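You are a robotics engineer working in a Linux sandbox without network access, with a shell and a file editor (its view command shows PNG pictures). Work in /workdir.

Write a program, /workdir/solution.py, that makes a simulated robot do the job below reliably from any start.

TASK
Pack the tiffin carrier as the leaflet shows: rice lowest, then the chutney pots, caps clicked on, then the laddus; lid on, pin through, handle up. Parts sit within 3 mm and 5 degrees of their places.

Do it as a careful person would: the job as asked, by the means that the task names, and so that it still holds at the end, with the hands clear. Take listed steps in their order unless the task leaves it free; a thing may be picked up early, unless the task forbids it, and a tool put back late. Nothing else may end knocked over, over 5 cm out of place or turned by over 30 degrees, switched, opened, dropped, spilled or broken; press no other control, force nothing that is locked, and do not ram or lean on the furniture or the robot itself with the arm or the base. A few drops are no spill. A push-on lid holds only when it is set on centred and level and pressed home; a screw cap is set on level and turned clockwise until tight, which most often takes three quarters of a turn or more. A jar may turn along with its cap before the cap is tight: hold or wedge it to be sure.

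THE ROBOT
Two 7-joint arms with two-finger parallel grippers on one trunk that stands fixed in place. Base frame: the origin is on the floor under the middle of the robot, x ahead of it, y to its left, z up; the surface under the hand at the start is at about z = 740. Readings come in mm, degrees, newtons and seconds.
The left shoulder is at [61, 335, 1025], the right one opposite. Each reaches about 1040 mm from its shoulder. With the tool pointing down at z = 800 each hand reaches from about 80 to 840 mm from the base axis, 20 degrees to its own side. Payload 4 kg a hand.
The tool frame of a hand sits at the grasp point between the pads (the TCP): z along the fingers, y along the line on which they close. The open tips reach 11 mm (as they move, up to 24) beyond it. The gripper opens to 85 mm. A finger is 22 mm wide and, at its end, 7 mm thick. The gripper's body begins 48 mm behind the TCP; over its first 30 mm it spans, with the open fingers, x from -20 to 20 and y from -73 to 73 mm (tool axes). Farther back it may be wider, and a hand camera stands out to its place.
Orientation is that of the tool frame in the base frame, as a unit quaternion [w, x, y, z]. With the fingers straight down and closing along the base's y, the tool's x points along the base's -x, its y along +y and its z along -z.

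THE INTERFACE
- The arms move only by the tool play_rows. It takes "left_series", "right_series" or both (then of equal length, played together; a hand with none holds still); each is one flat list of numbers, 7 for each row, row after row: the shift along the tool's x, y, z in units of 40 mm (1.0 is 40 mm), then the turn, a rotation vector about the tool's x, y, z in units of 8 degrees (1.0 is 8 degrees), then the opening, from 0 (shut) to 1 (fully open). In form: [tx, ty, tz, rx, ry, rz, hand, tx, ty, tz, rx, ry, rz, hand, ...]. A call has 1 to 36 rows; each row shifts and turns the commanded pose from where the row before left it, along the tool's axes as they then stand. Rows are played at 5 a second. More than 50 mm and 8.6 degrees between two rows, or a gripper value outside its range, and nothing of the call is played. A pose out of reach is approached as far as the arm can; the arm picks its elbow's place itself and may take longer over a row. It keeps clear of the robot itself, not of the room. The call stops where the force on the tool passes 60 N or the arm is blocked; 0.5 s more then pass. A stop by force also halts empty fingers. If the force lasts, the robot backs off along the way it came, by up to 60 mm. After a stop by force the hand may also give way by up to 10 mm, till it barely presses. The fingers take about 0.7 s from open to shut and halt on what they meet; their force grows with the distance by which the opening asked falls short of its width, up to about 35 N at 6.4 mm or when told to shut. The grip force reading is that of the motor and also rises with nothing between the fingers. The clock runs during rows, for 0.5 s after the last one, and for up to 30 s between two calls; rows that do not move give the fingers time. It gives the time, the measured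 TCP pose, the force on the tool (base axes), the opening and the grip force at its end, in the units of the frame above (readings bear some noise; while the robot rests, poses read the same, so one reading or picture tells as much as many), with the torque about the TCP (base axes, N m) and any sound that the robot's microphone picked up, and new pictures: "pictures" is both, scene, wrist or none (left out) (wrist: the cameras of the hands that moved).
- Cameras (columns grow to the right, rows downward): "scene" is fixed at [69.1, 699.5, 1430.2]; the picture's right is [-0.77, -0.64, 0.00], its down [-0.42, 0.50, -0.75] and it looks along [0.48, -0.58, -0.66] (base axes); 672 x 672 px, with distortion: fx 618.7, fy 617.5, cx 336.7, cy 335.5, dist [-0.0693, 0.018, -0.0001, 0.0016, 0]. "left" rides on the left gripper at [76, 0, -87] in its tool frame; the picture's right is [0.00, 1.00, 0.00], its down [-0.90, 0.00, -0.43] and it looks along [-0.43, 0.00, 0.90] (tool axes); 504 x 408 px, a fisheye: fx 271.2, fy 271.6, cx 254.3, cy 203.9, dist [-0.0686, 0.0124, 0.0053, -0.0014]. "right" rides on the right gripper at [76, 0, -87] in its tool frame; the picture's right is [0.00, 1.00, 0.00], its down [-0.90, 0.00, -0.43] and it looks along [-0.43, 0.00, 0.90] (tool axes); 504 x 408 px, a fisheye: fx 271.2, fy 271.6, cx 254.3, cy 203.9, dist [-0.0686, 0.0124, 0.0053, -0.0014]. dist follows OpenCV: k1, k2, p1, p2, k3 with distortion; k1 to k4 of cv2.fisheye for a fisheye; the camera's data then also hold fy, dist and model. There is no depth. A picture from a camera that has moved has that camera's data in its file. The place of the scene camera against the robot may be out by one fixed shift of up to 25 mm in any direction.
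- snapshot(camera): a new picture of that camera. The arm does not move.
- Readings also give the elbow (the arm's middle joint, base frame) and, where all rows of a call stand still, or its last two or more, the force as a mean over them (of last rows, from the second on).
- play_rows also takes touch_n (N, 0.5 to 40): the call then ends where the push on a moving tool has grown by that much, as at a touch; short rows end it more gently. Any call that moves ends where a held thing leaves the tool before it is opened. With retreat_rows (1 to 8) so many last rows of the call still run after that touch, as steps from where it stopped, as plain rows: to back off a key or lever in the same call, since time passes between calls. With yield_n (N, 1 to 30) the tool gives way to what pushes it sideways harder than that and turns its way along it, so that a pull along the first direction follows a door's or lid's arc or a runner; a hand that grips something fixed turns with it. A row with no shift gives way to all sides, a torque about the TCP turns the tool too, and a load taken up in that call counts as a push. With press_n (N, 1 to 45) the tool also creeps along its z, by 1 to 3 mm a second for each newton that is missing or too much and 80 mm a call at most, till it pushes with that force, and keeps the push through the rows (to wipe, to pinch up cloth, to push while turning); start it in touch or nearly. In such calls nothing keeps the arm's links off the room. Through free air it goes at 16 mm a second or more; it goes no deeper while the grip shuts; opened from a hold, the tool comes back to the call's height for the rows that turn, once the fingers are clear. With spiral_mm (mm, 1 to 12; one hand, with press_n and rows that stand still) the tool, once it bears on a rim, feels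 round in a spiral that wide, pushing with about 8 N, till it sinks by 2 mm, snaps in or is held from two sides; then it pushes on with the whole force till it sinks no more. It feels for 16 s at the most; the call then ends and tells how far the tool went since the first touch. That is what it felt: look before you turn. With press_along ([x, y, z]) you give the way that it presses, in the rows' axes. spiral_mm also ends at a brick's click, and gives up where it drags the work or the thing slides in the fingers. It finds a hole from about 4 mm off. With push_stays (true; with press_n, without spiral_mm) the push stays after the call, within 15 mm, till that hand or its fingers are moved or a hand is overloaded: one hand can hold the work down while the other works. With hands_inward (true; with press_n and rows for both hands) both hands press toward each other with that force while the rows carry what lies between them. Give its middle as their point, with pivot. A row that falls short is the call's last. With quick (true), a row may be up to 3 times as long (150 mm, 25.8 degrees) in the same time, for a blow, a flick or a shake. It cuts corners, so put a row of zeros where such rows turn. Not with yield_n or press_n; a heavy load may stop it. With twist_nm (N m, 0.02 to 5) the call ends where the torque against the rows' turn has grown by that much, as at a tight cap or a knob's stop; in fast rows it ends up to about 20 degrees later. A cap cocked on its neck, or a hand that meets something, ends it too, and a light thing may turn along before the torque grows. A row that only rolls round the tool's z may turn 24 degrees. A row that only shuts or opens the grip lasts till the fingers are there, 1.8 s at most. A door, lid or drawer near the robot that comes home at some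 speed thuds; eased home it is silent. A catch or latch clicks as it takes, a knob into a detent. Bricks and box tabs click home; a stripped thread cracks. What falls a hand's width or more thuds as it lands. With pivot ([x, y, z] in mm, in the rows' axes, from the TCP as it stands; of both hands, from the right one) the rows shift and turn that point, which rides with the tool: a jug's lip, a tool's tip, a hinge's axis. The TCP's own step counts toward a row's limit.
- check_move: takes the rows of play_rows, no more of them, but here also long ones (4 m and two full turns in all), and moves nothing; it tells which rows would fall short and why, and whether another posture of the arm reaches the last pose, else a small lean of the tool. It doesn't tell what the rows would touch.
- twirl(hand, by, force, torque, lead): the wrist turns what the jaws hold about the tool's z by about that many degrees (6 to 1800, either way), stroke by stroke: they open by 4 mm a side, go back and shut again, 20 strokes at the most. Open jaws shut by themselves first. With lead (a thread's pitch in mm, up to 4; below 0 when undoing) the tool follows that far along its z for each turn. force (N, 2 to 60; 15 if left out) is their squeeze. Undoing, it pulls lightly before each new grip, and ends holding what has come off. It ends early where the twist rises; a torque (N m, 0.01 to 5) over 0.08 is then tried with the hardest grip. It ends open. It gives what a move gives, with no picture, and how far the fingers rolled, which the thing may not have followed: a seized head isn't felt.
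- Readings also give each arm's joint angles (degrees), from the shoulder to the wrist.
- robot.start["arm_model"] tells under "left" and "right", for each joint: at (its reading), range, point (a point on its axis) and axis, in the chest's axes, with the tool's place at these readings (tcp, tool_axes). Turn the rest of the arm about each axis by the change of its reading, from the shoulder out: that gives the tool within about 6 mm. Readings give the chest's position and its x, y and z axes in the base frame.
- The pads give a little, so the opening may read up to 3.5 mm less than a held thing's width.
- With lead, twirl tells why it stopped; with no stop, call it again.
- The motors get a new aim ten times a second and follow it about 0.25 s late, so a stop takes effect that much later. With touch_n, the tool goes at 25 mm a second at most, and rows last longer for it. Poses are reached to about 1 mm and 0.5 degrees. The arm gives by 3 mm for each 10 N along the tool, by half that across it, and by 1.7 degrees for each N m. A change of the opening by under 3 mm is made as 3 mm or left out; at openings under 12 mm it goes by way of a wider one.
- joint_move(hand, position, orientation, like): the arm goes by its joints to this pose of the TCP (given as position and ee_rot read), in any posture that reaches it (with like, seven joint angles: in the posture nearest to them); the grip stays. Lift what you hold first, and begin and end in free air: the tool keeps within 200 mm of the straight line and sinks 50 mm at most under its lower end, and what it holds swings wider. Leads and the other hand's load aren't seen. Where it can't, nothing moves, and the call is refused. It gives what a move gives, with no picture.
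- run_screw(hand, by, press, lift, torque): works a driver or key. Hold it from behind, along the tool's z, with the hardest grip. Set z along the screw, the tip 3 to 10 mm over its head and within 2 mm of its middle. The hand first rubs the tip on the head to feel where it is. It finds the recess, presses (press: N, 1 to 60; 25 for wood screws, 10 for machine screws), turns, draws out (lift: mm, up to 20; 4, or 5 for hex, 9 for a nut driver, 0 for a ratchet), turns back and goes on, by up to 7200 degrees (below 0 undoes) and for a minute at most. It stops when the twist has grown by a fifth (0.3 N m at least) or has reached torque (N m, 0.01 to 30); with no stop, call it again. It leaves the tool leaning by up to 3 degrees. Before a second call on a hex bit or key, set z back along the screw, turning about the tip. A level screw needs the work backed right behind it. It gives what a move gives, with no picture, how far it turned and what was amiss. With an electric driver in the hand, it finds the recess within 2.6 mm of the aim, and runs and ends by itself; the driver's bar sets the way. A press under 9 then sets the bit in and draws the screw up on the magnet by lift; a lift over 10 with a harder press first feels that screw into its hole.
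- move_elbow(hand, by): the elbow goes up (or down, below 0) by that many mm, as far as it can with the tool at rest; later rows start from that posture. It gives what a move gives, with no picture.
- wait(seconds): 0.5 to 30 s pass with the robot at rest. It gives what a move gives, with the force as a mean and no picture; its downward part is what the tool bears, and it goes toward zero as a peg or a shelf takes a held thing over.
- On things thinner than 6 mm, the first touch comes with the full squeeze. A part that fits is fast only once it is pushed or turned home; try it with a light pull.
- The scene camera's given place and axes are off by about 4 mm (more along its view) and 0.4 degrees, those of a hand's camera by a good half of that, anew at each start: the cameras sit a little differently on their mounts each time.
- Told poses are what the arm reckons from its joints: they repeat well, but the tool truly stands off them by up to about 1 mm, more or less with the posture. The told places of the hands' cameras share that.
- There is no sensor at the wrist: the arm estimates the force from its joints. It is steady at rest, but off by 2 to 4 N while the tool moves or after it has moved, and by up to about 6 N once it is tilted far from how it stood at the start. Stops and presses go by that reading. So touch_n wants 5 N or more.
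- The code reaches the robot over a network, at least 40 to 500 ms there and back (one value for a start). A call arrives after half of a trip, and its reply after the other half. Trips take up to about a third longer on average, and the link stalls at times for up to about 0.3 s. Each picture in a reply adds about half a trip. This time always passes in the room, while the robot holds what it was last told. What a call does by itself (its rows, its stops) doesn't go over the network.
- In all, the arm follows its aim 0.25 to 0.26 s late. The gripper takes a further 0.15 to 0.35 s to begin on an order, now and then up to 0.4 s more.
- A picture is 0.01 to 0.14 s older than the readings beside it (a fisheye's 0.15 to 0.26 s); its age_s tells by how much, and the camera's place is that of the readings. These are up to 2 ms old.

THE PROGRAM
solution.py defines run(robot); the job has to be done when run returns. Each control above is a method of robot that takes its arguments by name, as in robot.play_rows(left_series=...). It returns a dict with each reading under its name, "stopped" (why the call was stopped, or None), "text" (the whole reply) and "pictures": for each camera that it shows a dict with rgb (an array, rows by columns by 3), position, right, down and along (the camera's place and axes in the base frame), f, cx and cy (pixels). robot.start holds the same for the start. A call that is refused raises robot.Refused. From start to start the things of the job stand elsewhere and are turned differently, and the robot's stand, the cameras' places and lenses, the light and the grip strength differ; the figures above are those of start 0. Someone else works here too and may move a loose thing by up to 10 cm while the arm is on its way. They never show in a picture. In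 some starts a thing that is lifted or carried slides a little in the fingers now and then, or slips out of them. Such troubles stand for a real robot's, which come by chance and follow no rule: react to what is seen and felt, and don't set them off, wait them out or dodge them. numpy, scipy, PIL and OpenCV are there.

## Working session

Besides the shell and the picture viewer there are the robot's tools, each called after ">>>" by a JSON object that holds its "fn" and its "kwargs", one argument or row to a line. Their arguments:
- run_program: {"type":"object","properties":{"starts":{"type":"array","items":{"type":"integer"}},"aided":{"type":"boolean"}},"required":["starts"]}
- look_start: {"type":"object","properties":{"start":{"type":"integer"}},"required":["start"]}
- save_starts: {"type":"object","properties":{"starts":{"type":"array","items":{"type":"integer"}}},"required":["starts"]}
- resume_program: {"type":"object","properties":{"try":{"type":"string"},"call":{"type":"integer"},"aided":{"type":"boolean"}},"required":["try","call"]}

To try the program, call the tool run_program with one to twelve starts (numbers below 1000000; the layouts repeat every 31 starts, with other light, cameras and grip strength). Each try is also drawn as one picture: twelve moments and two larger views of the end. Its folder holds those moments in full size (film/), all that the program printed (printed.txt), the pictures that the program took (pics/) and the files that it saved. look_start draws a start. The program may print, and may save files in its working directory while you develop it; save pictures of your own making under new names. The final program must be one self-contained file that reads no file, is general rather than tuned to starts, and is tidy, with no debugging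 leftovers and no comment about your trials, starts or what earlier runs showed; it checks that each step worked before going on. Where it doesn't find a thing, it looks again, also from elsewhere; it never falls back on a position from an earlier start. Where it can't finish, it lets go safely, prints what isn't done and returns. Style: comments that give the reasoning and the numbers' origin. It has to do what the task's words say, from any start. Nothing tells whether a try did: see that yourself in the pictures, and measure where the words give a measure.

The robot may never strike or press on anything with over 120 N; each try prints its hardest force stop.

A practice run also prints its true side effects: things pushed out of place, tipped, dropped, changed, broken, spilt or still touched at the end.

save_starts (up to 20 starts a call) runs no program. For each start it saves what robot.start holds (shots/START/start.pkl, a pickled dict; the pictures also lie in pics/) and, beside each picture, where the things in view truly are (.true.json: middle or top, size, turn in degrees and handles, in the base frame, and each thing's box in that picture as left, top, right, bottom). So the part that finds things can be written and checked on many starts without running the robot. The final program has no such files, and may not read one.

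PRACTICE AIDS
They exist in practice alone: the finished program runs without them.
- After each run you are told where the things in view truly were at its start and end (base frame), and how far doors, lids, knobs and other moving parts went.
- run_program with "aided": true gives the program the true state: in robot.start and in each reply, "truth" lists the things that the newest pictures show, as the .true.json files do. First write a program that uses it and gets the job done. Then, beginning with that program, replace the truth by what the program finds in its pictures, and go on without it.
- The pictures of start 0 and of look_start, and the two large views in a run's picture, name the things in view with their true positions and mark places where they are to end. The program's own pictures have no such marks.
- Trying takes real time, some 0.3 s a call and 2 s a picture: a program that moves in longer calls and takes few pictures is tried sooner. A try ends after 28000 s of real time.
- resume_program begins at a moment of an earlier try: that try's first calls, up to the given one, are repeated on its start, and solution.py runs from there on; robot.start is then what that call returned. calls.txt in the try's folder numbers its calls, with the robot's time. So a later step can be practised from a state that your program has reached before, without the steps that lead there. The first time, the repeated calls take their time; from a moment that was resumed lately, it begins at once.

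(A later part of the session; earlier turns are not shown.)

```bash
cd /workdir/dev; cat s5.py
```

```text
# ---------------------------------------------------------------- planning

Step = namedtuple("Step", "name place")                      # the place of the thing's foot, in frame axes
Hold = namedtuple("Hold", "tool opening width release")      # the tool's pose in the thing's axes; openings
Fitting = namedtuple("Fitting", "hold place entry")          # a way into the frame: from place + entry to place
Stand = namedtuple("Stand", "arm thing hold pose slant")     # a thing's pose at which an arm can take or leave it

POT_SLOTS = {"green pot": 90, "red pot": 210, "white pot": 330}  # as in the leaflet's view from above
STEPS = [Step("rice tier", FLOOR * Z), Step("tier", (FLOOR + PITCH) * Z),
         *(Step(name, polar(36.5, slot, FLOOR + PITCH + TIER_FLOOR)) for name, slot in POT_SLOTS.items()),
         *(Step("cap", polar(36.5, slot, FLOOR + PITCH + TIER_FLOOR + CAP_SEAT)) for slot in POT_SLOTS.values()),
         Step("tier", (FLOOR + 2 * PITCH) * Z),
         *(Step("laddu", polar(40, slot, FLOOR + 2 * PITCH + TIER_FLOOR)) for slot in (45, 135, 225, 315)),
         Step("lid", (FLOOR + 3 * PITCH) * Z), Step("pin", np.array([91.5, 0, HOLE_Z]))]

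# The point that the pads close on, how far it lies behind their tips, the
# opening on the way in, the thing's width there, and the opening to let go.
GRIPS = {"tier": ((0, 67.3, 42), 13, 26, 3.5, 18), "lid": ((0, 0, 25), 8, 50, 27, 45),
         "pot": ((0, 0, 22), 7, 64, 46, 51), "cap": ((0, 0, 8), 3.6, 72, 52.5, 58),
         "laddu": ((0, 0, 20), 8, 60, 39, 46), "frame": ((UPRIGHT_X, -15, 188), 13, 24, 3, 20)}
PAD = 11.0  # half a pad's width


def make_hold(point, R, depth, opening, width, release):
    """The hold is raised as far as it takes to keep the fingers 1.2 mm off the table."""
    tool = tips_at(point + depth * R[:, 2], R, width)
    lowest = tool.out(hand_balls(round(width))[:, :3])[:, 2].min()
    return Hold(tool.moved(max(1.2 - lowest, 0) * Z), opening, width, release)


def round_hold(shape, lean, side=1):
    point, *sizes = GRIPS[shape]
    return make_hold(np.multiply(point, (1, side, 1)), pointing_down(0, lean), *sizes)


def pin_hold(pin, along, yaw, lean, roll=0):
    """A hold on the head or, further along, on the shaft; the roll is about the pin."""
    pose, depth = pin.pose.moved(-TABLE * Z), 4 if pin.is_flat else 7  # a propped pin's height is 2 mm in doubt
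    sizes = (30, 16.6, 28) if along < 12 else (15, 4.6, 15)
    hold = make_hold(pose.out(along * X), turn(Z, pose.yaw) @ turn(X, roll) @ pointing_down(yaw, lean), depth, *sizes)
    return hold._replace(tool=pose.inverse() @ hold.tool)


def table_holds(thing):
    """Holds for moving a thing about on the table, the surest first."""
    shape = thing.shape
    if 0 < thing.tilt < 180:
        return [make_hold(Fallen.LYING[shape][1] * Z, pointing_down(yaw, lean), PAD, *GRIPS[shape][2:])
                for lean in (0, -15, 15, -30) for yaw in (0, 180)]
    if shape == "frame":
        # An upright's faces are pinched beside the handle's hinge.
        point, *sizes = GRIPS[shape]
        return [make_hold(np.add(np.multiply(point, (x, 1, 1)), 0.2 * lean * Y), turn(X, lean) @ pointing_down(yaw), *sizes)
                for lean in (0, 20) for x in (1, -1) for yaw in (90, 270)]
    if shape == "pin":
        # A pin that lies far off and across the arm can only be reached with a roll, which the head is too low for.
        ways = [way for way in product((0, 30, 75, 120), (0, 15, -15, 28, -28, 40, -40), (0, 10, -10, 20, -20))
                if way[0] or not way[2]]
        ways.sort(key=lambda way: way[0] / 3 + abs(way[1]) / 2 + 2 * abs(way[2]))
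        return [pin_hold(thing, along, yaw, lean, roll) for along, lean, roll in ways for yaw in (0, 180)]
    return [round_hold(shape, lean, side) for lean in (0, -15, -25, 15, -35, 25, -42)
            for side in ((1, -1) if shape == "tier" else (1,))]


def strokes(thing, hold):
    """Pairs of tool poses, in a fallen thing's axes, between which the hand turns it upright.

    Near the table the hand can lean from -50 to 40 degrees, so a stroke makes
    a quarter turn. Leaning pads reach 16 mm below their middle, which is
    therefore kept 17 mm from the face that is down before or after the stroke.
    """
    half, side = KINDS[thing.name].height / 2, np.sign(hold.tool.R[1, 1])
    level = 22.3 if thing.shape == "laddu" else 17
    beside, middle = max(17 - half, 0) * X, thing.middle * Z
    ways = [(level * Z, middle - beside), (middle + beside, level * Z)][thing.tilt < 180:]
    leans = side * min(thing.tilt, 90) * np.array([-0.5, 0.5]) - 5
    axes = [pointing_down(90 - 90 * side, lean) for lean in leans]
    return [[tips_at(point + PAD * R[:, 2], R, hold.width) for point, R in zip(way, axes)] for way in ways]


def fittings(step):
    """The ways to bring the step's thing to its place, the roomiest first.

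    They were found by testing the hand's shape against the frame, the tier
    and the neighbours; each leaves 3 mm or more. Fingers close along the
    tier's wall, and the wrist leans to the middle to miss the uprights.
    """
    shape, slot = step.name.split()[-1], heading(step.place)
    if shape == "pin":
        # The lean keeps the hand behind the head and off the upright.
        entry = (UPRIGHT_X + 14 + PIN_TIP - step.place[0]) * X
        return [Fitting(pin_hold(Pin("pin", Pin.lying(Z, 0)), -4, 0, 30), standing(step.place, 180), entry)]
    if shape == "tier":
        # Held on the side away from the handle, with the camera towards one upright or the other.
        ways = [(90 + side * (90 - yaw), lean, side) for side in (-1, 1)
                for yaw, lean in ((12, 0), (-8, -15), (-15, -25), (22, 15), (-28, -35), (25, 25))]
    elif shape == "lid":
        ways = [(yaw, lean, 1) for lean in (0, -15, -25, -35) for yaw in range(0, 360, 45)]
    elif shape == "laddu":
        skew = -8 * np.sign(step.place[0] * step.place[1])
        ways = [(slot + 180 + skew / 2, -20, 1), (slot + 180 + skew, -11, 1), (slot + skew, 11, 1)]
    elif step.place[1] > 0:
        ways = [(slot, 6, 1), (slot + 180, -15, 1), (slot + 180, -25, 1)]
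    else:
        ways = [(slot + 180, lean, 1) for lean in (-15, -10, -22)]
    return [Fitting(round_hold(shape, lean, side), standing(step.place, yaw), (FRAME_TOP + 10 - step.place[2]) * Z)
            for yaw, lean, side in ways]


FITTINGS = [fittings(step) for step in STEPS]


def fitting_ease(arm, frame_pose, fitting):
    tool = fitting.place @ fitting.hold.tool
    return min(arm.ease(frame_pose @ tool), arm.ease(frame_pose @ tool.moved(fitting.entry)))


def handle_grasp(frame_pose, R, raised):
    """The pads hold the handle's 11 mm grip 9 mm behind their tips."""
    return frame_pose @ tips_at(handle_line([90], raised)[0] + 9 * R[:, 2], R, 11)


def handle_ways(arms, frame_pose):
    """Arms and tool axes (in frame axes) that can swing the handle up, the most upright first."""
    for (roll, lean), arm, yaw in product(((0, 0), (20, 0), (-20, 0), (0, 20), (0, -20)), arms, (0, 180)):
        R = turn(X, roll) @ pointing_down(yaw, lean)
        if all(arm.ease(handle_grasp(frame_pose, R, raised).moved(over * Z)) > 1
               for raised, over in ((FOLDED, 0), (FOLDED, 45), (40, 0), (RAISED, 20))):
            yield arm, R


class Scene:
    """What stands on the table, and where the arms can take and leave things."""

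    def __init__(self, table, things, arms, setbacks):
        self.table, self.arms, self.fresh = table, arms, True
        self.setbacks = setbacks  # how often the present step has failed
        self.least_room = 3 if setbacks < 4 else 0.5  # the obstacles' shapes have some margin of their own
        self.frame = next(t for t in things if t.name == "frame")
        self.loose = [t for t in things if t is not self.frame]
        self.goal = None  # the frame's pose to be, while it has yet to be put there
        self.fixtures = [posts for posts in (table.rest_posts(things), table.leaflet_posts()) if len(posts)]
        self.odd = []     # places where something small lies that is not known yet

    def obstacles(self, *but):
        odd = [np.array([(*at_height(p, TABLE + 53), 30)]) for p in self.odd]
        return self.fixtures + odd + [t.posts() for t in (self.frame, *self.loose) if t not in but]

    def mark_odd_spots(self):
        spots = self.table.spots(KINDS["white pot"]._replace(count=30, colour=None), 24)
        self.odd = [p for p, _ in spots if clearance(np.array([(*p, 0)]), self.obstacles()) > 10][:5]

    def check_around(self, thing, view):
        """A neighbour that has left its place may now stand in the hand's way."""
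        for other in () if self.fresh else self.loose:
            if other is not thing and apart(other.pose.p, thing.pose.p) < 170 + other.kind.radius \
                    and other.in_view(view, 0.6) and not other.refit([view], 4):
                inside = other.pose.out(other.outline[:, :3] * (0.7, 0.7, 1))
                if view.sample(view.shares["table"], inside).mean() > 0.2:
                    raise Trouble(f"the {other.name} has been moved")

    def top(self, thing):
        """The TCP's height for carrying the thing. The frame need only clear the tiers, the pin's tip the leaflet."""
        return {"frame": TABLE + 272, "pin": TABLE + 310}.get(thing.shape, CRUISE)

    def room(self, stand, obstacles):
        """The least gap on the way up from a stand. What the load starts on or beside doesn't count."""
        arm, thing, hold = stand[:3]
        load = placed(hold.tool.inverse(), thing.underside())
        least = 20
        for n, pose in enumerate(arm.ascent(stand.pose @ hold.tool, stand.slant, self.top(thing))):
            least = min(least, clearance(arm.balls(pose, hold.opening), obstacles))
            if n > 2:
                least = min(least, clearance(placed(pose, load), obstacles) + 2)
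            if least < self.least_room:
                break
        return least

    def best_stand(self, stands, enough=12):
        """The first of the stands with enough room, else the roomiest that will do, else None."""
        best, most = None, self.least_room
        for stand in stands:
            for slant in (False, True)[:1 + (stand.hold.tool.R[2, 2] > -0.99)]:
                room = self.room(stand._replace(slant=slant), self.obstacles(stand.thing))
                if room > most:
                    best, most = stand._replace(slant=slant), room + 1
                if room >= enough:
                    return best
        return best

    @staticmethod
    def stands(arm, thing, hold, pose, least=1):
        """The stands within reach for a thing at a pose, the easiest first. Round things may be taken from any side."""
        poses = [standing(pose.p, yaw) for yaw in range(0, 360, 12)] if thing.is_round else [pose]
        rated = [(arm.ease(pose @ hold.tool), n) for n, pose in enumerate(poses)]
        return [Stand(arm, thing, hold, poses[n], False) for ease, n in sorted(rated, reverse=True) if ease > least]

    def in_turn(self, ways):
        """After every second setback, the next of the ways comes first."""
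        first = self.setbacks // 2 % len(ways)
        return ways[first:] + ways[:first]

    def usable(self, number):
        return [(arm, fitting) for fitting in self.in_turn(FITTINGS[number]) for arm in self.arms
                if fitting_ease(arm, self.goal or self.frame.pose, fitting) > 0]

    def direct_way(self, number, places):
        """A stand at one of the places (thing, pose) and a fitting that go together, or None."""
        options = [(fitting, stand) for arm, fitting in self.usable(number)
                   for thing, pose in places for stand in self.stands(arm, thing, fitting.hold, pose)]
        stand = self.best_stand(stand for _, stand in options)
        return stand and (stand, next(f for f, s in options if s.hold is stand.hold))

    def gaps(self, obstacles):
        """For each cell of the table's map, its distance to the nearest obstacle or edge."""
        free = self.table.on_table.copy()
        for x, y, _, radius in chain(*obstacles):
            row, column = self.table.cells(np.array([x, y]))
            cv2.circle(free, (int(column), int(row)), int(radius / self.table.STEP), 0, -1)
        return cv2.distanceTransform(free, cv2.DIST_L2, 5) * self.table.STEP

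    def free_poses(self, thing, arm, kept=()):
        """Poses for the thing on free table, roomy ones in the arm's easy reach first."""
        # The hand needs 150 mm round the frame's middle.
        frame = np.array([(*pose.p, 150) for pose in (self.frame.pose, self.goal) if pose])
        gaps = self.gaps([*self.obstacles(thing), frame, *kept])
        points, rated = self.table.grid[::7, ::7][gaps[::7, ::7] > thing.kind.radius + 12], []
        inside = np.minimum(self.gaps([])[self.table.cells(points)], 130)  # from the edge, what falls could roll off
        for yaw in (0,) if thing.is_round else range(0, 360, 30):
            balls = placed(standing(0 * Z, yaw), thing.underside())
            gap = (gaps[self.table.cells(points[:, None] + balls[:, :3])] - balls[:, 3]).min(1)
            merit = np.minimum(gap, 50) + inside / 4 - np.linalg.norm(points - self.frame.pose.p, axis=1) / 100 \
                - np.abs(np.linalg.norm(flat(points - arm.shoulder), axis=1) - 500) / 8
            rated += [(m, p, yaw) for m, p, g in zip(merit, points, gap) if g > 12]
        rated.sort(key=lambda r: -r[0])
        return ((Pin.lying if thing.shape == "pin" else standing)(p, yaw) for _, p, yaw in rated)

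    def free_stand(self, arm, thing, hold, near, kept=(), then=None):
        """Where the arm can leave a thing that it holds, near an arm and fit for the step `then`, or None."""
        for pose in islice(self.free_poses(thing, near, kept), 150):
            stand = self.best_stand(self.stands(arm, thing, hold, pose)[:5])
            if stand and (then is None or self.direct_way(then, [(thing, pose)])):
                return stand

    def any_stand(self, thing, eases=(1, -3)):
        """A stand to take the thing at all, if need be near the arm's true limits, which lie at an ease of -6."""
        for least in eases:
            stand = self.best_stand((stand for hold in table_holds(thing) for arm in self.in_turn(self.arms)
                                     for stand in self.stands(arm, thing, hold, thing.pose, least)), enough=8)
            if stand:
                return stand

    def can_turn(self, stand):
        """Whether the arm has reach and room to turn a fallen thing upright at the stand."""
        arm, thing, hold = stand[:3]
        ends = [stand.pose @ tool for stroke in strokes(thing, hold) for tool in stroke]
        poses = ends + [stand.pose @ hold.tool, arm.drawn_in(ends[-1].lifted_to(CRUISE))]
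        return all(arm.ease(pose) > 2 for pose in poses[:-1]) and arm.ease(poses[-1]) > -1 \
            and all(clearance(arm.balls(pose, hold.opening), self.obstacles(thing)) > 10 for pose in poses)

    def way_upright(self, thing):
        """Stands to take a fallen thing and to turn it upright, or None."""
        take = self.any_stand(thing)
        for pose in islice(self.free_poses(thing, take.arm), 3000) if take else ():
            leave = self.best_stand(filter(self.can_turn, self.stands(take.arm, thing, take.hold, pose)))
            if leave:
                return take, leave

    def way_aside(self, thing, kept=(), then=None):
        """Stands to take a thing and to leave it on free table, or None."""
        take = self.any_stand(thing)
        packers = [arm for arm, _ in self.usable(then)] if then is not None else []
        if take:
            near = packers[0] if packers and take.arm not in packers else take.arm
            leave = self.free_stand(take.arm, thing, take.hold, near, kept, then)
            return leave and (take, leave)

    def suits(self, frame_pose, least):
        """Whether all steps can be done with the frame there, each by the arm on its things' side."""
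        for step, ways in zip(STEPS, FITTINGS):
            big = KINDS[step.name].radius > 50
            alike = [t.pose.p for t in self.loose if (t.kind.radius > 50) == big] or [frame_pose.p]
            arm = min(self.arms, key=lambda a: apart(a.shoulder, np.mean(alike, 0)))
            if not any(fitting_ease(arm, frame_pose, fitting) > least for fitting in ways):
                return False
        return any(handle_ways(self.arms, frame_pose))

    def in_the_way(self, p):
        return [t for t in self.loose if clearance(np.array([(*p, 71)]), [t.posts()]) < 12]

    def shuts_in(self, frame_pose, things):
        """Whether the filled frame at a pose would keep the hands from one of the things, as beside the leaflet."""
        alone = copy(self)
        alone.frame, alone.loose = Frame("frame", frame_pose, 3), []
        alone.fixtures = self.fixtures + [alone.frame.posts() + (0, 0, 6, 6)]
        return any(apart(t.pose.p, frame_pose.p) < 220 and not alone.any_stand(t, (2,)) for t in things)

    def frame_goal(self):
        """The pose for the frame that suits all steps and takes the least work."""
        here, gaps = self.frame.pose, self.gaps(self.fixtures)
        points = np.vstack([here.p, self.table.grid[::5, ::5][gaps[::5, ::5] > 78]])
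        cost = np.linalg.norm(points - here.p, axis=1) / 100
        for thing in self.loose:
            posts = thing.posts()
            gap = (cdist(points[:, :2], posts[:, :2]) - posts[:, 3]).min(1) - 71
            # Things in the way must be moved first, and near ones are hard to take.
            cost += (gap < 12) * (6 if thing.kind.radius > 50 else 3) + np.clip((60 - gap) / 30, 0, 1.6)
        yaws = here.yaw + np.array(sorted(range(-180, 180, 10), key=abs))
        for p in points[np.argsort(cost)]:
            # No fitting for the slots nearest to the arm reaches further than 660 mm.
            if min(apart(p, arm.shoulder) for arm in self.arms) < 660:
                staying = [t for t in self.loose if t not in self.in_the_way(p)]
                for pose in islice((standing(p, yaw) for yaw in yaws if self.suits(standing(p, yaw), 4)), 0, None, 3):
                    if not self.shuts_in(pose, staying):
                        return pose
        raise Trouble("there is no place for the frame within reach")

    def frame_way(self, goal):
        """Stands to take the frame and leave it at the goal, or turned as near to that as one hold allows."""
        takes = [self.best_stand(self.stands(arm, self.frame, hold, self.frame.pose))
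                 for hold in table_holds(self.frame) for arm in self.arms]
        for short in sorted(range(-150, 180, 30), key=abs):
            for take in filter(None, takes):
                leave = self.best_stand(self.stands(take.arm, self.frame, take.hold, standing(goal.p, goal.yaw + short)))
                if leave:
                    return take, leave
        raise Trouble("the frame can't be reached")
```

```bash
cd /workdir/dev; sed -n 1,320p s6.py
```

```text
# ---------------------------------------------------------------- carrying

# Where else the pin's tip may truly be, as mm (down, aside); a hole leaves it 2 mm of play. Its weight turns it down.
PIN_SEARCH = ((0, 0), (3, 0), (0, 2.5), (0, -2.5), (-3, 0), (6, 0), (3, 2.5), (3, -2.5), (9, 0))


class Carry:
    """One thing's way in one hand, from its stand to its place."""

    def __init__(self, scene, stand):
        self.scene, self.source = scene, stand
        self.arm, self.thing, self.hold = stand[:3]
        self.top = scene.top(self.thing)
        self.in_hand = None                # the thing's pose in tool axes, while it is held
        self.taken = self.first = None     # that pose as the fingers closed, and a picture of it
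        self.aim = self.seen = None        # in frame axes: where it is to stand, and where it was last seen
        self.left_at = self.grasp = None   # the tool's pose as it let go there, and the same counted from `seen`

    def way_up(self, tool, slant=False):
        return self.arm.ascent(tool, slant, self.top)

    def rise(self, slant=False):
        self.arm.play(self.way_up(self.arm.pose, slant)[1:], still=2)

    def lower(self, way):
        """Goes down a way up, feeling for anything that has come into it."""
        for stop in way[::-1]:
            if self.arm.feel(stop, 5):
                raise Trouble(f"something is in the way of the {self.thing.name}")

    def sight(self, by):
        view, thing = self.arm.look(), self.thing
        if thing.in_view(view) and not thing.refit([view], by):
            raise Trouble(f"the {thing.name} is no longer where it was")
        return view

    def take(self):
        """Someone may move the thing at any time, so it is looked at from the top, halfway and between the fingers."""
        arm, thing, slant = self.arm, self.thing, self.source.slant
        thing.pose = self.source.pose

        def way():
            return self.way_up(thing.pose @ self.hold.tool, slant)

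        arm.travel(way()[-1], opening=self.hold.opening)
        self.scene.check_around(thing, self.sight(10))
        try:
            arm.play(way()[:3:-1], still=2)
            self.sight(4)
            self.lower([way()[0], way()[2]] if slant else way()[:1])
            if not thing.still_there(arm.look()):
                raise Trouble(f"the {thing.name} is no longer where it was")
            self.close()
        finally:
            if self.in_hand is None and arm.opening != self.hold.opening:
                arm.grip(self.hold.opening)
            self.rise(slant)

    def squeeze(self):
        arm, hold = self.arm, self.hold
        if self.thing.shape == "laddu":
            # 2.5 mm short of its width gives about 6 N. With less than that, the fingers chatter.
            arm.grip(37.6)
            if arm.width < 39.9:
                asked = arm.width - 2.5
                arm.grip(44)  # the opening only follows changes of over 3 mm
                arm.grip(asked)
        else:
            # 4 mm short of a thing's width gives some 20 N, 7 mm the full 35 N.
            arm.grip(hold.width - (4 if self.thing.shape == "pot" else 7.5))
        if not self.grips() or arm.width > hold.width + 3:
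            raise Trouble(f"the fingers missed the {self.thing.name}")

    def grips(self):
        """Whether something keeps the fingers from the opening asked.

        Free ones read up to 0.5 mm over it and, unless they are nearly shut, no force.
        """
        arm = self.arm
        return arm.width > arm.opening + 1.3 or arm.opening > 20 and arm.read("finger_force") > 1.5

    def close(self):
        seen, planned = self.arm.pose.inverse() @ self.thing.pose, self.hold.tool.inverse()
        self.squeeze()
        self.first = self.arm.look()
        # The jaws centre a thing along their closing line, and a tier's wall across it too; the rest is as it was seen.
        self.in_hand = self.taken = planned.moved((seen.p - planned.p) * (self.thing.shape != "tier", 0, 1))
        self.arm.pivot = self.in_hand.out(PIN_TIP / 2 * X * (self.thing.shape == "pin"))

    def release(self):
        self.left_at, self.grasp = self.arm.pose, None
        self.arm.grip(self.hold.release)
        self.in_hand, self.arm.pivot = None, np.zeros(3)

    def seen_in_hand(self, view, near, by):
        """The load's pose in tool axes. Things slide straight up or down in the fingers."""
        outline, border = self.thing.outline, self.thing.kind.border
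        if self.thing.shape == "pot":  # from so near, the chutney's own edge could pass for the rim
            outline, border = np.vstack([outline, ring(21, 20, 48)]), None
        return view.tool.inverse() @ fit_outline(outline, border, view.tool @ near, [view], shifts(by, Z))[0]

    def look(self):
        """A picture past the load, whose pose in the fingers is checked first."""
        view, thing = self.arm.look(), self.thing
        if not self.grips():
            raise Slip(f"the {thing.name} has left the hand")
        if thing.is_round:
            # Only the change since the first picture counts, which leaves the camera's errors out.
            bias = self.seen_in_hand(self.first, self.taken, 4).inverse() @ self.taken
            seen = self.seen_in_hand(view, self.in_hand, 18) @ bias
            if difference(seen, self.in_hand) > 2.5:  # less is within the picture's error
                self.in_hand = seen
            foot = thing.underside()[:, :3] * 1.05
            view.hide(view.tool.out(self.in_hand.out(np.vstack([foot, foot + thing.kind.height * Z]))))
        thing.pose = view.tool @ self.in_hand
        return view

    def head_end(self, view):
        """The last row of the picture that shows the held pin's red head."""
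        column, row = np.int32(view.project(view.tool.out(self.taken.p)))
        red = view.tones[:row + 35, column - 12:column + 13] @ (1, 0.5, 0) > 0.62  # between red and wood
        return np.flatnonzero(red.mean(1) > 0.25).max(initial=0)

    def check_hold(self, view):
        """The fittings leave no room for a load that has slid far; it has to be taken anew."""
        if self.thing.shape == "pin":  # 9 rows are 4 mm of slide or 16 degrees of droop; highlights take up to 5
            slid = self.head_end(view) < self.head_end(self.first) - 8
        else:
            slid = difference(self.in_hand, self.taken) > 7
        if slid:
            raise Trouble(f"the {self.thing.name} has slid in the fingers")

    def set_down(self, goal, early):
        """Lowers the load until it bears. Returns whether that is no more than `early` mm above the goal."""
        arm = self.arm
        if self.thing.shape == "laddu":  # its light hold would slide before a touch is felt
            arm.feel(goal.moved(0.5 * Z), 3)
        elif not arm.feel(goal.moved(-20 * Z), 2):
            raise Trouble(f"the {self.thing.name} finds nothing to stand on")
        return arm.pose.p[2] - goal.p[2] < early

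    def shift_to(self, goal):
        """Moves a load that stands in the frame by a few mm, just off its floor."""
        self.arm.move(self.arm.pose.moved(2 * Z), goal.moved(2 * Z), step=2, still=2)
        self.set_down(goal, 3)

    def turn_upright(self, pose):
        """Between the strokes the fingers stay on either side of the thing, so that it can't roll off."""
        arm = self.arm
        arm.pivot = (tip_reach(self.hold.width) - PAD) * Z
        arm.grip(self.hold.opening)  # the least brush topples a cap that stands on its rim
        for stroke in strokes(self.thing, self.hold):
            start, end = (pose @ tool for tool in stroke)
            arm.move(arm.pose.moved(3 * Z), start.moved(3 * Z), start, step=6, still=2)
            try:
                self.squeeze()
                arm.move(start.moved(18 * Z), end.moved(18 * Z), end.moved(8 * Z), step=6, still=2)
                self.set_down(end, 0)
            finally:
                arm.grip(self.hold.opening)
        arm.pivot = np.zeros(3)

    def leave(self, stand, upright=False):
        """Puts the load down on the table."""
        arm = self.arm

        def way():
            return self.way_up(stand.pose @ self.in_hand.inverse(), stand.slant)

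        arm.travel(way()[-1], top=self.top)
        self.look()
        try:
            self.lower(way()[3:-1:3])
            self.look()
            if not self.set_down(way()[0], 22):
                raise Trouble(f"something is in the way of the {self.thing.name}")
            self.release()
            self.thing.pose = stand.pose
            if upright:
                self.turn_upright(stand.pose)
        finally:
            self.rise(stand.slant)

    def sight_frame(self, R):
        """Looks at the frame from above. Any load but the pin hides too much of it to tell its turn anew."""
        arm, frame = self.arm, self.scene.frame
        arm.travel(arm.viewpoint(frame.pose.p, frame.pose.R @ R, self.top), top=self.top)
        view = self.look()
        if not (frame.fit([view], shifts(10, X, Y)) if self.thing.is_round else frame.refit([view], 14)):
            raise Trouble("the frame is no longer where it was")
        self.check_hold(view)
        return view

    def pack(self, fitting, pot=None):
        """Lowers the load to its place in the frame, a cap onto its pot."""
        arm, frame = self.arm, self.scene.frame
        place = Pose(at_height(pot.seen if pot else self.aim, self.aim[2]), fitting.place.R)

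        def goal():
            return frame.pose @ place.moved(miss) @ self.in_hand.inverse()

        # A load that lands on a rim, 5 mm (a cap 7 mm) too high, is tried again a little to each side.
        for miss in (0 * X, *polar(1.5, heading(place.p) + np.array([180, 60, 300]))):
            view = self.sight_frame(place.R @ self.in_hand.R.T)
            seen = pot and frame.holds(pot.thing, place.p - CAP_SEAT * Z, view)
            if seen is not None:
                place = Pose(at_height(seen, place.p[2]), place.R)
            arm.move(goal().moved(fitting.entry), step=30, still=2)
            try:
                self.lower([goal().moved(25 * Z)])
                self.check_hold(self.look())
                self.lower([goal().moved(10 * Z)])
                if self.set_down(goal(), 5 if pot else 3.2):
                    if pot:  # the press drags the pot aside by some 3 mm
                        self.press()
                        self.shift_to(frame.pose @ Pose(self.aim, place.R) @ self.in_hand.inverse())
                    return self.release()
            finally:
                self.rise()
        raise Trouble(f"the {self.thing.name} does not come to rest at its height")

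    def inspect(self, frame, view):
        """Finds the packed thing in a view from above. Returns whether it is there."""
        seen = frame.holds(self.thing, self.aim if self.seen is None else at_height(self.seen, self.aim[2]), view)
        if seen is not None:
            self.seen = seen
            self.grasp = self.grasp or (frame.pose.inverse() @ self.left_at).moved(-seen)
        return seen is not None

    def nudge(self, frame):
        """Takes the packed thing again as it was left, and moves it to its aim."""
        arm = self.arm
        start = (frame.pose @ self.grasp.moved(self.seen)).lifted_to(TABLE + self.aim[2] + self.hold.tool.p[2])
        arm.travel(arm.drawn_in(start.lifted_to(CRUISE)), opening=self.hold.release)
        arm.move(start.moved(max(TABLE + FRAME_TOP + 40 - start.p[2], 20) * Z))
        try:
            self.lower([start])
            self.squeeze()
            off = arm.pose.R @ (start.into(arm.pose.p) * (1, 0, 1))  # along the closing line, the jaws take that out
            self.shift_to(start.moved(flat(off + frame.pose.R @ (self.aim - self.seen))))
        finally:
            self.release()
            self.rise()

    def press(self):
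        """Presses the cap until it clicks."""
        arm = self.arm
        # The arm gives twice as much along the tool as across it: this way of creeping pushes straight down.
        along, resting = unit((-Z @ arm.pose.R) * (0.5, 0.5, 1)), arm.read("force")[2]
        for force in (12, 22, 30, 38, 45):
            arm.play([], still=8, press_n=force, press_along=[float(v) for v in along])
            clicked = "snap" in arm.rig.reading["text"]
            if clicked:
                break
        for _ in range(4):  # the arm's springing, 0.3 mm for each newton, is taken back the way it came
            push = arm.read("force")[2] - resting
            if push > 3:
                arm.move(arm.pose.moved(-(0.3 * push + 0.8) * arm.pose.R @ along), step=4, still=2)
        if not clicked:
            raise Trouble("the cap does not click")

    def thread(self, fitting):
        """Pushes the pin through both uprights."""
        arm, frame, place = self.arm, self.scene.frame, fitting.place

        def goal(tip, z=HOLE_Z):
            return frame.pose @ Pose((tip + PIN_TIP, 0, z), place.R) @ self.in_hand.inverse()

        def strain():
            view = self.look()
            self.check_hold(view)
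            return np.array([arm.read("force") @ frame.pose.R[:, 0], frame.tipping(view)])

        def goes_to(tip, free):
            """A pin that misses a hole tips or shoves the carrier, with some 5 N and by a degree for each 3 mm."""
            now = arm.pose.out(self.in_hand.out(PIN_TIP * X))
            arm.move(arm.pose.moved(frame.pose.out((tip, 0, HOLE_Z)) - now), step=3, still=3)
            return np.all(strain() - free < (3, 2.3))

        def passes(hole):
            arm.move(goal(hole + 7), step=6, still=3)
            free = strain()
            return goes_to(hole - 12, free) and goes_to(hole - 22, free)

        for down, aside in PIN_SEARCH:
            self.in_hand = self.taken
            self.sight_frame(place.R @ self.in_hand.R.T)
            # A pin that has drooped in the fingers is turned back by bearing its end on the upright's top.
            arm.travel(*self.way_up(goal(UPRIGHT_X - 30, FRAME_TOP + 1))[::-1], top=self.top)
            arm.move(*(goal(UPRIGHT_X + tip, FRAME_TOP + 10) for tip in (-30, 14)), goal(UPRIGHT_X + 14), step=10)
            self.in_hand = self.taken @ Pose(0 * X, turn((0, down, aside), np.degrees(1 / PIN_TIP)))
            try:
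                if passes(UPRIGHT_X) and passes(-UPRIGHT_X):
                    arm.move(goal(place.p[0] - PIN_TIP), step=4, still=2)
                    self.release()
                    return arm.move(arm.pose.moved(-50 * arm.pose.R[:, 2]), step=15)
            finally:
                if self.in_hand is not None:
                    arm.move(goal(UPRIGHT_X + 14), step=8)
        raise Trouble("the pin does not find its holes")


# --------------------------------------------------------------------- job

# Bearing, distance, roll and lean of the views over the table; the rolled ones help to calibrate.
SURVEY = ((22, 380, 0, -20), (22, 600, 0, -20), (-18, 600, 0, -20), (-18, 380, 0, -20), (0, 500, 100, 0), (0, 500, -100, 0))


class Job:
    def __init__(self, robot):
        self.rig = Rig(robot)
        self.arms = list(self.rig.arms)
        self.scene = self.carry = self.active = None
        self.done, self.setbacks, self.finished = 0, 0, False
        self.layer = {}            # the carries of the things that lie uppermost in the frame, by slot
        self.upright = []          # places at which things are known to stand upright
        self.offset = np.zeros(3)  # how far the top tier stands off the frame's middle
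```

```bash
cd /workdir/dev; sed -n 320,610p s6.py
```

```text
    def use(self, arm):
        """Only one arm is over the table at a time; with None, neither is."""
        if self.active not in (None, arm):
            self.active.park()
        self.active = arm
        return arm

    def sweep(self, arm, stations, skew):
        views = []
        for bearing, far, roll, lean in stations:
            pose = arm.station((bearing + skew) * arm.side, far + 2 * skew, arm.cruise + 20, roll * arm.side, lean)
            self.use(arm).travel(arm.drawn_in(pose), opening=FULL_OPENING)
            views.append(arm.look())
        return views

    def survey(self):
        """Finds what is left to pack. After each setback it looks from other places."""
        wanted = Counter(["frame"] + [step.name for step in STEPS[self.done:]])
        stacked, skew = sum(KINDS[step.name].radius > 50 for step in STEPS[:self.done]), (0, 9, -9)[self.setbacks % 3]
        first = self.scene is None
        self.use(None)
        views = {arm: self.sweep(arm, SURVEY, skew) for arm in self.arms[::-1]}
        table = TableMap(sum(views.values(), []))
        for arm in self.arms:
            outer = [(62, far, 0, -20) for far in (600, 380)
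                     if table.on_table[table.cells(arm.station(62 * arm.side, far, 0).p)]]
            views[arm] += self.sweep(arm, outer, skew)
        if first:  # an arm that sees too little of the table to calibrate on has no work there either
            errors = {arm: calibrate(views[arm]) for arm in self.arms}
            views = {arm: views[arm] for arm in self.arms if errors[arm] is not None}
        table = TableMap(sum(views.values(), []))
        things = find_things(table, wanted, stacked, FOLDED if first else self.scene.frame.raised)
        if not things or things[0].name != "frame":
            raise Trouble("the frame is not to be seen")
        self.arms = [arm for arm in self.arms if arm in views]
        self.scene = scene = Scene(table, things, self.arms, self.setbacks)
        if self.missing():
            scene.mark_odd_spots()
        table.forget_pictures()
        if first:
            self.upright = [thing.pose.p for thing in things]
            for arm in self.arms:
                # Views from close over free table tell the camera's shift from its turn.
                spots = islice(scene.free_poses(Thing("tier", standing(Z)), arm), 1)
                error = calibrate(views[arm] + [view for spot in spots for view in self.close_views(arm, spot.p)])
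                arm.mount_error = errors[arm] if error is None else error
        self.use(None)

    def missing(self):
        return Counter(step.name for step in STEPS[self.done:]) - Counter(thing.name for thing in self.scene.loose)

    def look_closely(self, names, p):
        """Which of the small things lies near a place, and how; None if none does."""
        arm = min(self.arms, key=lambda a: apart(a.shoulder, p))
        views = self.close_views(arm, p) or [self.use(arm).travel(arm.viewpoint(p, arm.pose.R)) or arm.look()]
        return next(filter(None, (examine(name, p, views) for name in names)), None)

    def take_stock(self):
        """Looks at the small things that have shifted, and at odd spots for those that are missing."""
        scene = self.scene
        for n, thing in enumerate(scene.loose):
            if thing.shape in Fallen.LYING and all(apart(thing.pose.p, p) > 4 for p in self.upright):
                scene.loose[n] = thing = self.look_closely([thing.name], thing.pose.p) or thing
                self.upright += [thing.pose.p] * (not thing.tilt)
        for p in scene.odd:
            names = [name for name in self.missing() if name.split()[-1] in Fallen.LYING]
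            thing = names and self.look_closely(names, p)
            if thing:
                scene.loose.append(thing)
                scene.odd = [other for other in scene.odd if apart(other, thing.pose.p) > 30]

    def stand_up_fallen(self):
        """Turns a fallen thing upright. Returns whether there was one."""
        for thing in self.scene.loose:
            way = thing.tilt and self.scene.way_upright(thing)
            if way:
                self.take(way[0]).leave(way[1], upright=True)
                return True
        return False

    def close_views(self, arm, point):
        """Views of a point of the table from 200 mm off, from as many as three sides."""
        views, obstacles = [], self.scene.obstacles()
        for lean, yaw in product((0, 20, -40, -20), range(0, 360, 20)):
            R = pointing_down(yaw, lean)
            way = arm.ascent(Pose(at_height(point, TABLE) - 110 * R[:, 2], R))
            if len(views) < 3 and all(apart(way[0].out(arm.mount), view.camera.p) > 110 for view in views) \
                    and arm.ease(way[0]) > 1 and all(clearance(arm.balls(p, FULL_OPENING), obstacles) > 15 for p in way):
                self.use(arm).travel(*way[::-1], opening=FULL_OPENING)
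                views.append(arm.look())
        return views

    def overview(self, arm, attempt=0):
        """A picture from above the frame, with an upright on either side and the fingers out of the way."""
        frame = self.scene.frame
        poses = [arm.viewpoint(frame.pose.p, pointing_down(frame.pose.yaw + yaw, lean))
                 for lean in (-20, -10, 0, 10) for yaw in (270, 90, 240, 300, 60, 120)]
        misses = [apart(pose.out(arm.mount), frame.pose.p) + 999 * (arm.ease(pose) < -1) for pose in poses]
        self.use(arm).travel(poses[np.argsort(np.maximum(misses, 30), kind="stable")[attempt]], opening=FULL_OPENING)
        view = arm.look()
        if self.done == len(STEPS):
            frame.find_handle(view)
        if not frame.refit([view], 6):
            raise Trouble("the frame is no longer where it was")
        return view

    def take(self, stand):
        self.use(stand.arm)
        self.carry = Carry(self.scene, stand)
        self.upright = [p for p in self.upright if apart(p, stand.pose.p) > 15]
        self.carry.take()
        return self.carry

    def set_aside(self, thing, kept=(), then=None):
        way = self.scene.way_aside(thing, kept, then)
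        if way:
            self.take(way[0]).leave(way[1])
        return bool(way)

    def make_room(self, thing):
        """Sets the nearest neighbour aside that stands within a hand's width of the thing."""
        around = np.array([(*thing.pose.p, thing.kind.radius + 90)])
        gaps = {t: clearance(around, [t.posts()]) for t in self.scene.loose if t is not thing}
        return any(self.set_aside(t, kept=[around]) for t in sorted(gaps, key=gaps.get) if gaps[t] < 0)

    def lay_pin_flat(self, pin):
        arm = self.use(min(self.arms, key=lambda a: apart(a.shoulder, pin.pose.p)))
        R = pointing_down(heading(arm.shoulder - pin.pose.p), -20)
        # Its height shows only in views from both sides.
        pin.locate([arm.travel(arm.viewpoint(pin.pose.out((80, side, 0)), R)) or arm.look() for side in (-110, 110, 0)])
        if not (self.set_aside(pin, then=len(STEPS) - 1) or self.set_aside(pin)):
            raise Trouble("the pin can't be reached")

    def prepare(self):
        """Lays the pin flat, and puts the empty frame where the hands can work in it."""
        scene = self.scene
        if self.done == 0 and (not scene.suits(scene.frame.pose, 1.5) or scene.shuts_in(scene.frame.pose, scene.loose)):
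            scene.goal = scene.frame_goal()
        for pin in [t for t in scene.loose if t.shape == "pin" and not t.is_flat]:
            self.lay_pin_flat(pin)
        while scene.goal:
            for thing in scene.in_the_way(scene.goal.p):
                if not self.set_aside(thing):
                    raise Trouble(f"the {thing.name} is in the way")
            take, leave = scene.frame_way(scene.goal)
            self.take(take).leave(leave)
            self.overview(take.arm)
            if abs(wrap(leave.pose.yaw - scene.goal.yaw)) < 1:
                scene.goal = None

    def plan(self):
        """A stand and a fitting for the step. A thing out of reach or hemmed in is first put elsewhere."""
        scene = self.scene
        for _ in range(4):
            things = [t for t in scene.loose if t.name == STEPS[self.done].name and not t.tilt]
            if not things:
                raise Trouble(f"no upright {STEPS[self.done].name} is to be seen")
            things.sort(key=lambda t: apart(t.pose.p, scene.frame.pose.p), reverse=True)
            way = scene.direct_way(self.done, [(t, t.pose) for t in things])
            if way:
                return way
            if not (any(self.set_aside(t, then=self.done) for t in things) or self.make_room(things[0])):
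                break
        raise Trouble(f"the {STEPS[self.done].name} can't be brought to its place")

    def step(self):
        stand, fitting = self.plan()
        thing, frame, place = stand.thing, self.scene.frame, STEPS[self.done].place
        if thing.shape == "pin":
            self.overview(stand.arm)
        carry, slot = self.take(stand), round(heading(place))
        # The aim lies halfway between the leaflet's place in the frame and that in the tier below.
        carry.aim = place + self.offset / 2 * (thing.shape != "pin")
        if thing.shape == "pin":
            carry.thread(fitting)
        else:
            carry.pack(fitting, self.layer[slot] if thing.shape == "cap" else None)
        frame.stack(frame.stacked + (thing.kind.radius > 50))
        for attempt in range(3):
            view = self.overview(carry.arm, attempt)
            if carry.inspect(frame, view):
                break
        else:
            raise Trouble(f"the {thing.name} is not at its place")
        self.done += 1
        self.scene.loose.remove(thing)
        self.scene.fresh, self.setbacks, self.scene.setbacks = False, 0, 0
        # A tier or the lid hides all that came before, and the hand can't get at it under what comes after.
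        self.layer = {s: c for s, c in self.layer.items() if max(c.thing.kind.radius, thing.kind.radius) < 50}
        self.layer[slot] = carry
        self.true_up(view)

    def true_up(self, view):
        """Nudges the uppermost things to their places; a hand that packs one may also have brushed the next."""
        frame = self.scene.frame

        def excess(carry):
            # A pot shifts again under its cap. Of the 3 mm allowed, over half is left for the picture's error.
            return apart(carry.seen, carry.aim) - {"pot": 2.5, "tier": 1, "lid": 1}.get(carry.thing.shape, 1.2)

        for nudges_left in range(4, -1, -1):
            worst = max((c for c in self.layer.values() if c.inspect(frame, view)), key=excess, default=None)
            if worst and worst.thing.kind.radius > 50:
                self.offset = flat(worst.seen)
            if not (worst and excess(worst) > 0 and nudges_left):
                return
            self.use(worst.arm)
            worst.nudge(frame)
            view = self.overview(worst.arm)

    def raise_handle(self):
        """Swings the handle up to its stop by its grip, until a picture shows it there."""
        frame = self.scene.frame
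        arm, R = next(handle_ways(self.arms, frame.pose), (None, None))
        if arm is None:
            raise Trouble("the handle can't be reached")
        for each in self.arms:
            each.cruise = TABLE + HINGE_Z + HANDLE_REACH + 45
        for _ in range(4):
            self.overview(arm)
            if frame.raised > RAISED - 3:
                self.finished = True
                return self.use(None)
            arc = [handle_grasp(frame.pose, R, raised) for raised in np.arange(frame.raised, RAISED + 2.5, 2.5)]
            arm.travel(*arm.ascent(arc[0])[:2:-1], opening=30)
            try:
                if not arm.feel(arc[0], 5):
                    arm.grip(11.5)  # lightly, so that the grip can roll between the pads
                    arm.play(arc, still=2)
            except Slip as slip:
                print(slip)
            finally:
                arm.grip(30)
                arm.move(arm.pose.moved(-20 * arm.pose.R[:, 2]), step=10)
        raise Trouble("the handle does not stay up")

    def put_down(self):
        """Frees the hand, on free table if there is any."""
        carry, scene = self.carry, self.scene
        if carry is None or carry.in_hand is None:
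            return
        kept = [np.array([(*scene.frame.pose.p, 250)])]  # the frame may have been moved by 100 mm
        for _ in range(4):
            if not carry.grips():
                break
            stand = carry.thing is not scene.frame and scene.free_stand(carry.arm, carry.thing, carry.hold, carry.arm, kept)
            try:
                return carry.leave(stand or carry.source)
            except Trouble as trouble:
                print(trouble)
                kept.append(np.array([(*(stand or carry.source).pose.p, 80)]))
        else:
            carry.arm.feel(carry.arm.pose.lifted_to(TABLE), 5)
        carry.release()

    def run(self):
        for arm in self.arms:
            arm.park()
        while not self.finished and self.setbacks < 10:
            try:
                self.put_down()
                self.survey()
                self.take_stock()
                if self.stand_up_fallen():
                    self.setbacks += 1
                    continue
                if self.missing() and self.setbacks < 2:  # later on, it may come to light as others are packed
                    raise Trouble("not found: " + ", ".join(self.missing()))
                self.prepare()
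                while self.done < len(STEPS):
                    self.step()
                self.raise_handle()
            except Trouble as trouble:
                print(trouble)
                self.setbacks += 1
        self.put_down()
        self.use(None)


def run(robot):
    job = Job(robot)
    try:
        job.run()
    except Trouble as trouble:
        print(trouble)
    if not job.finished:
        print("Not done:", ", ".join([step.name for step in STEPS[job.done:]] + ["handle"]))
```

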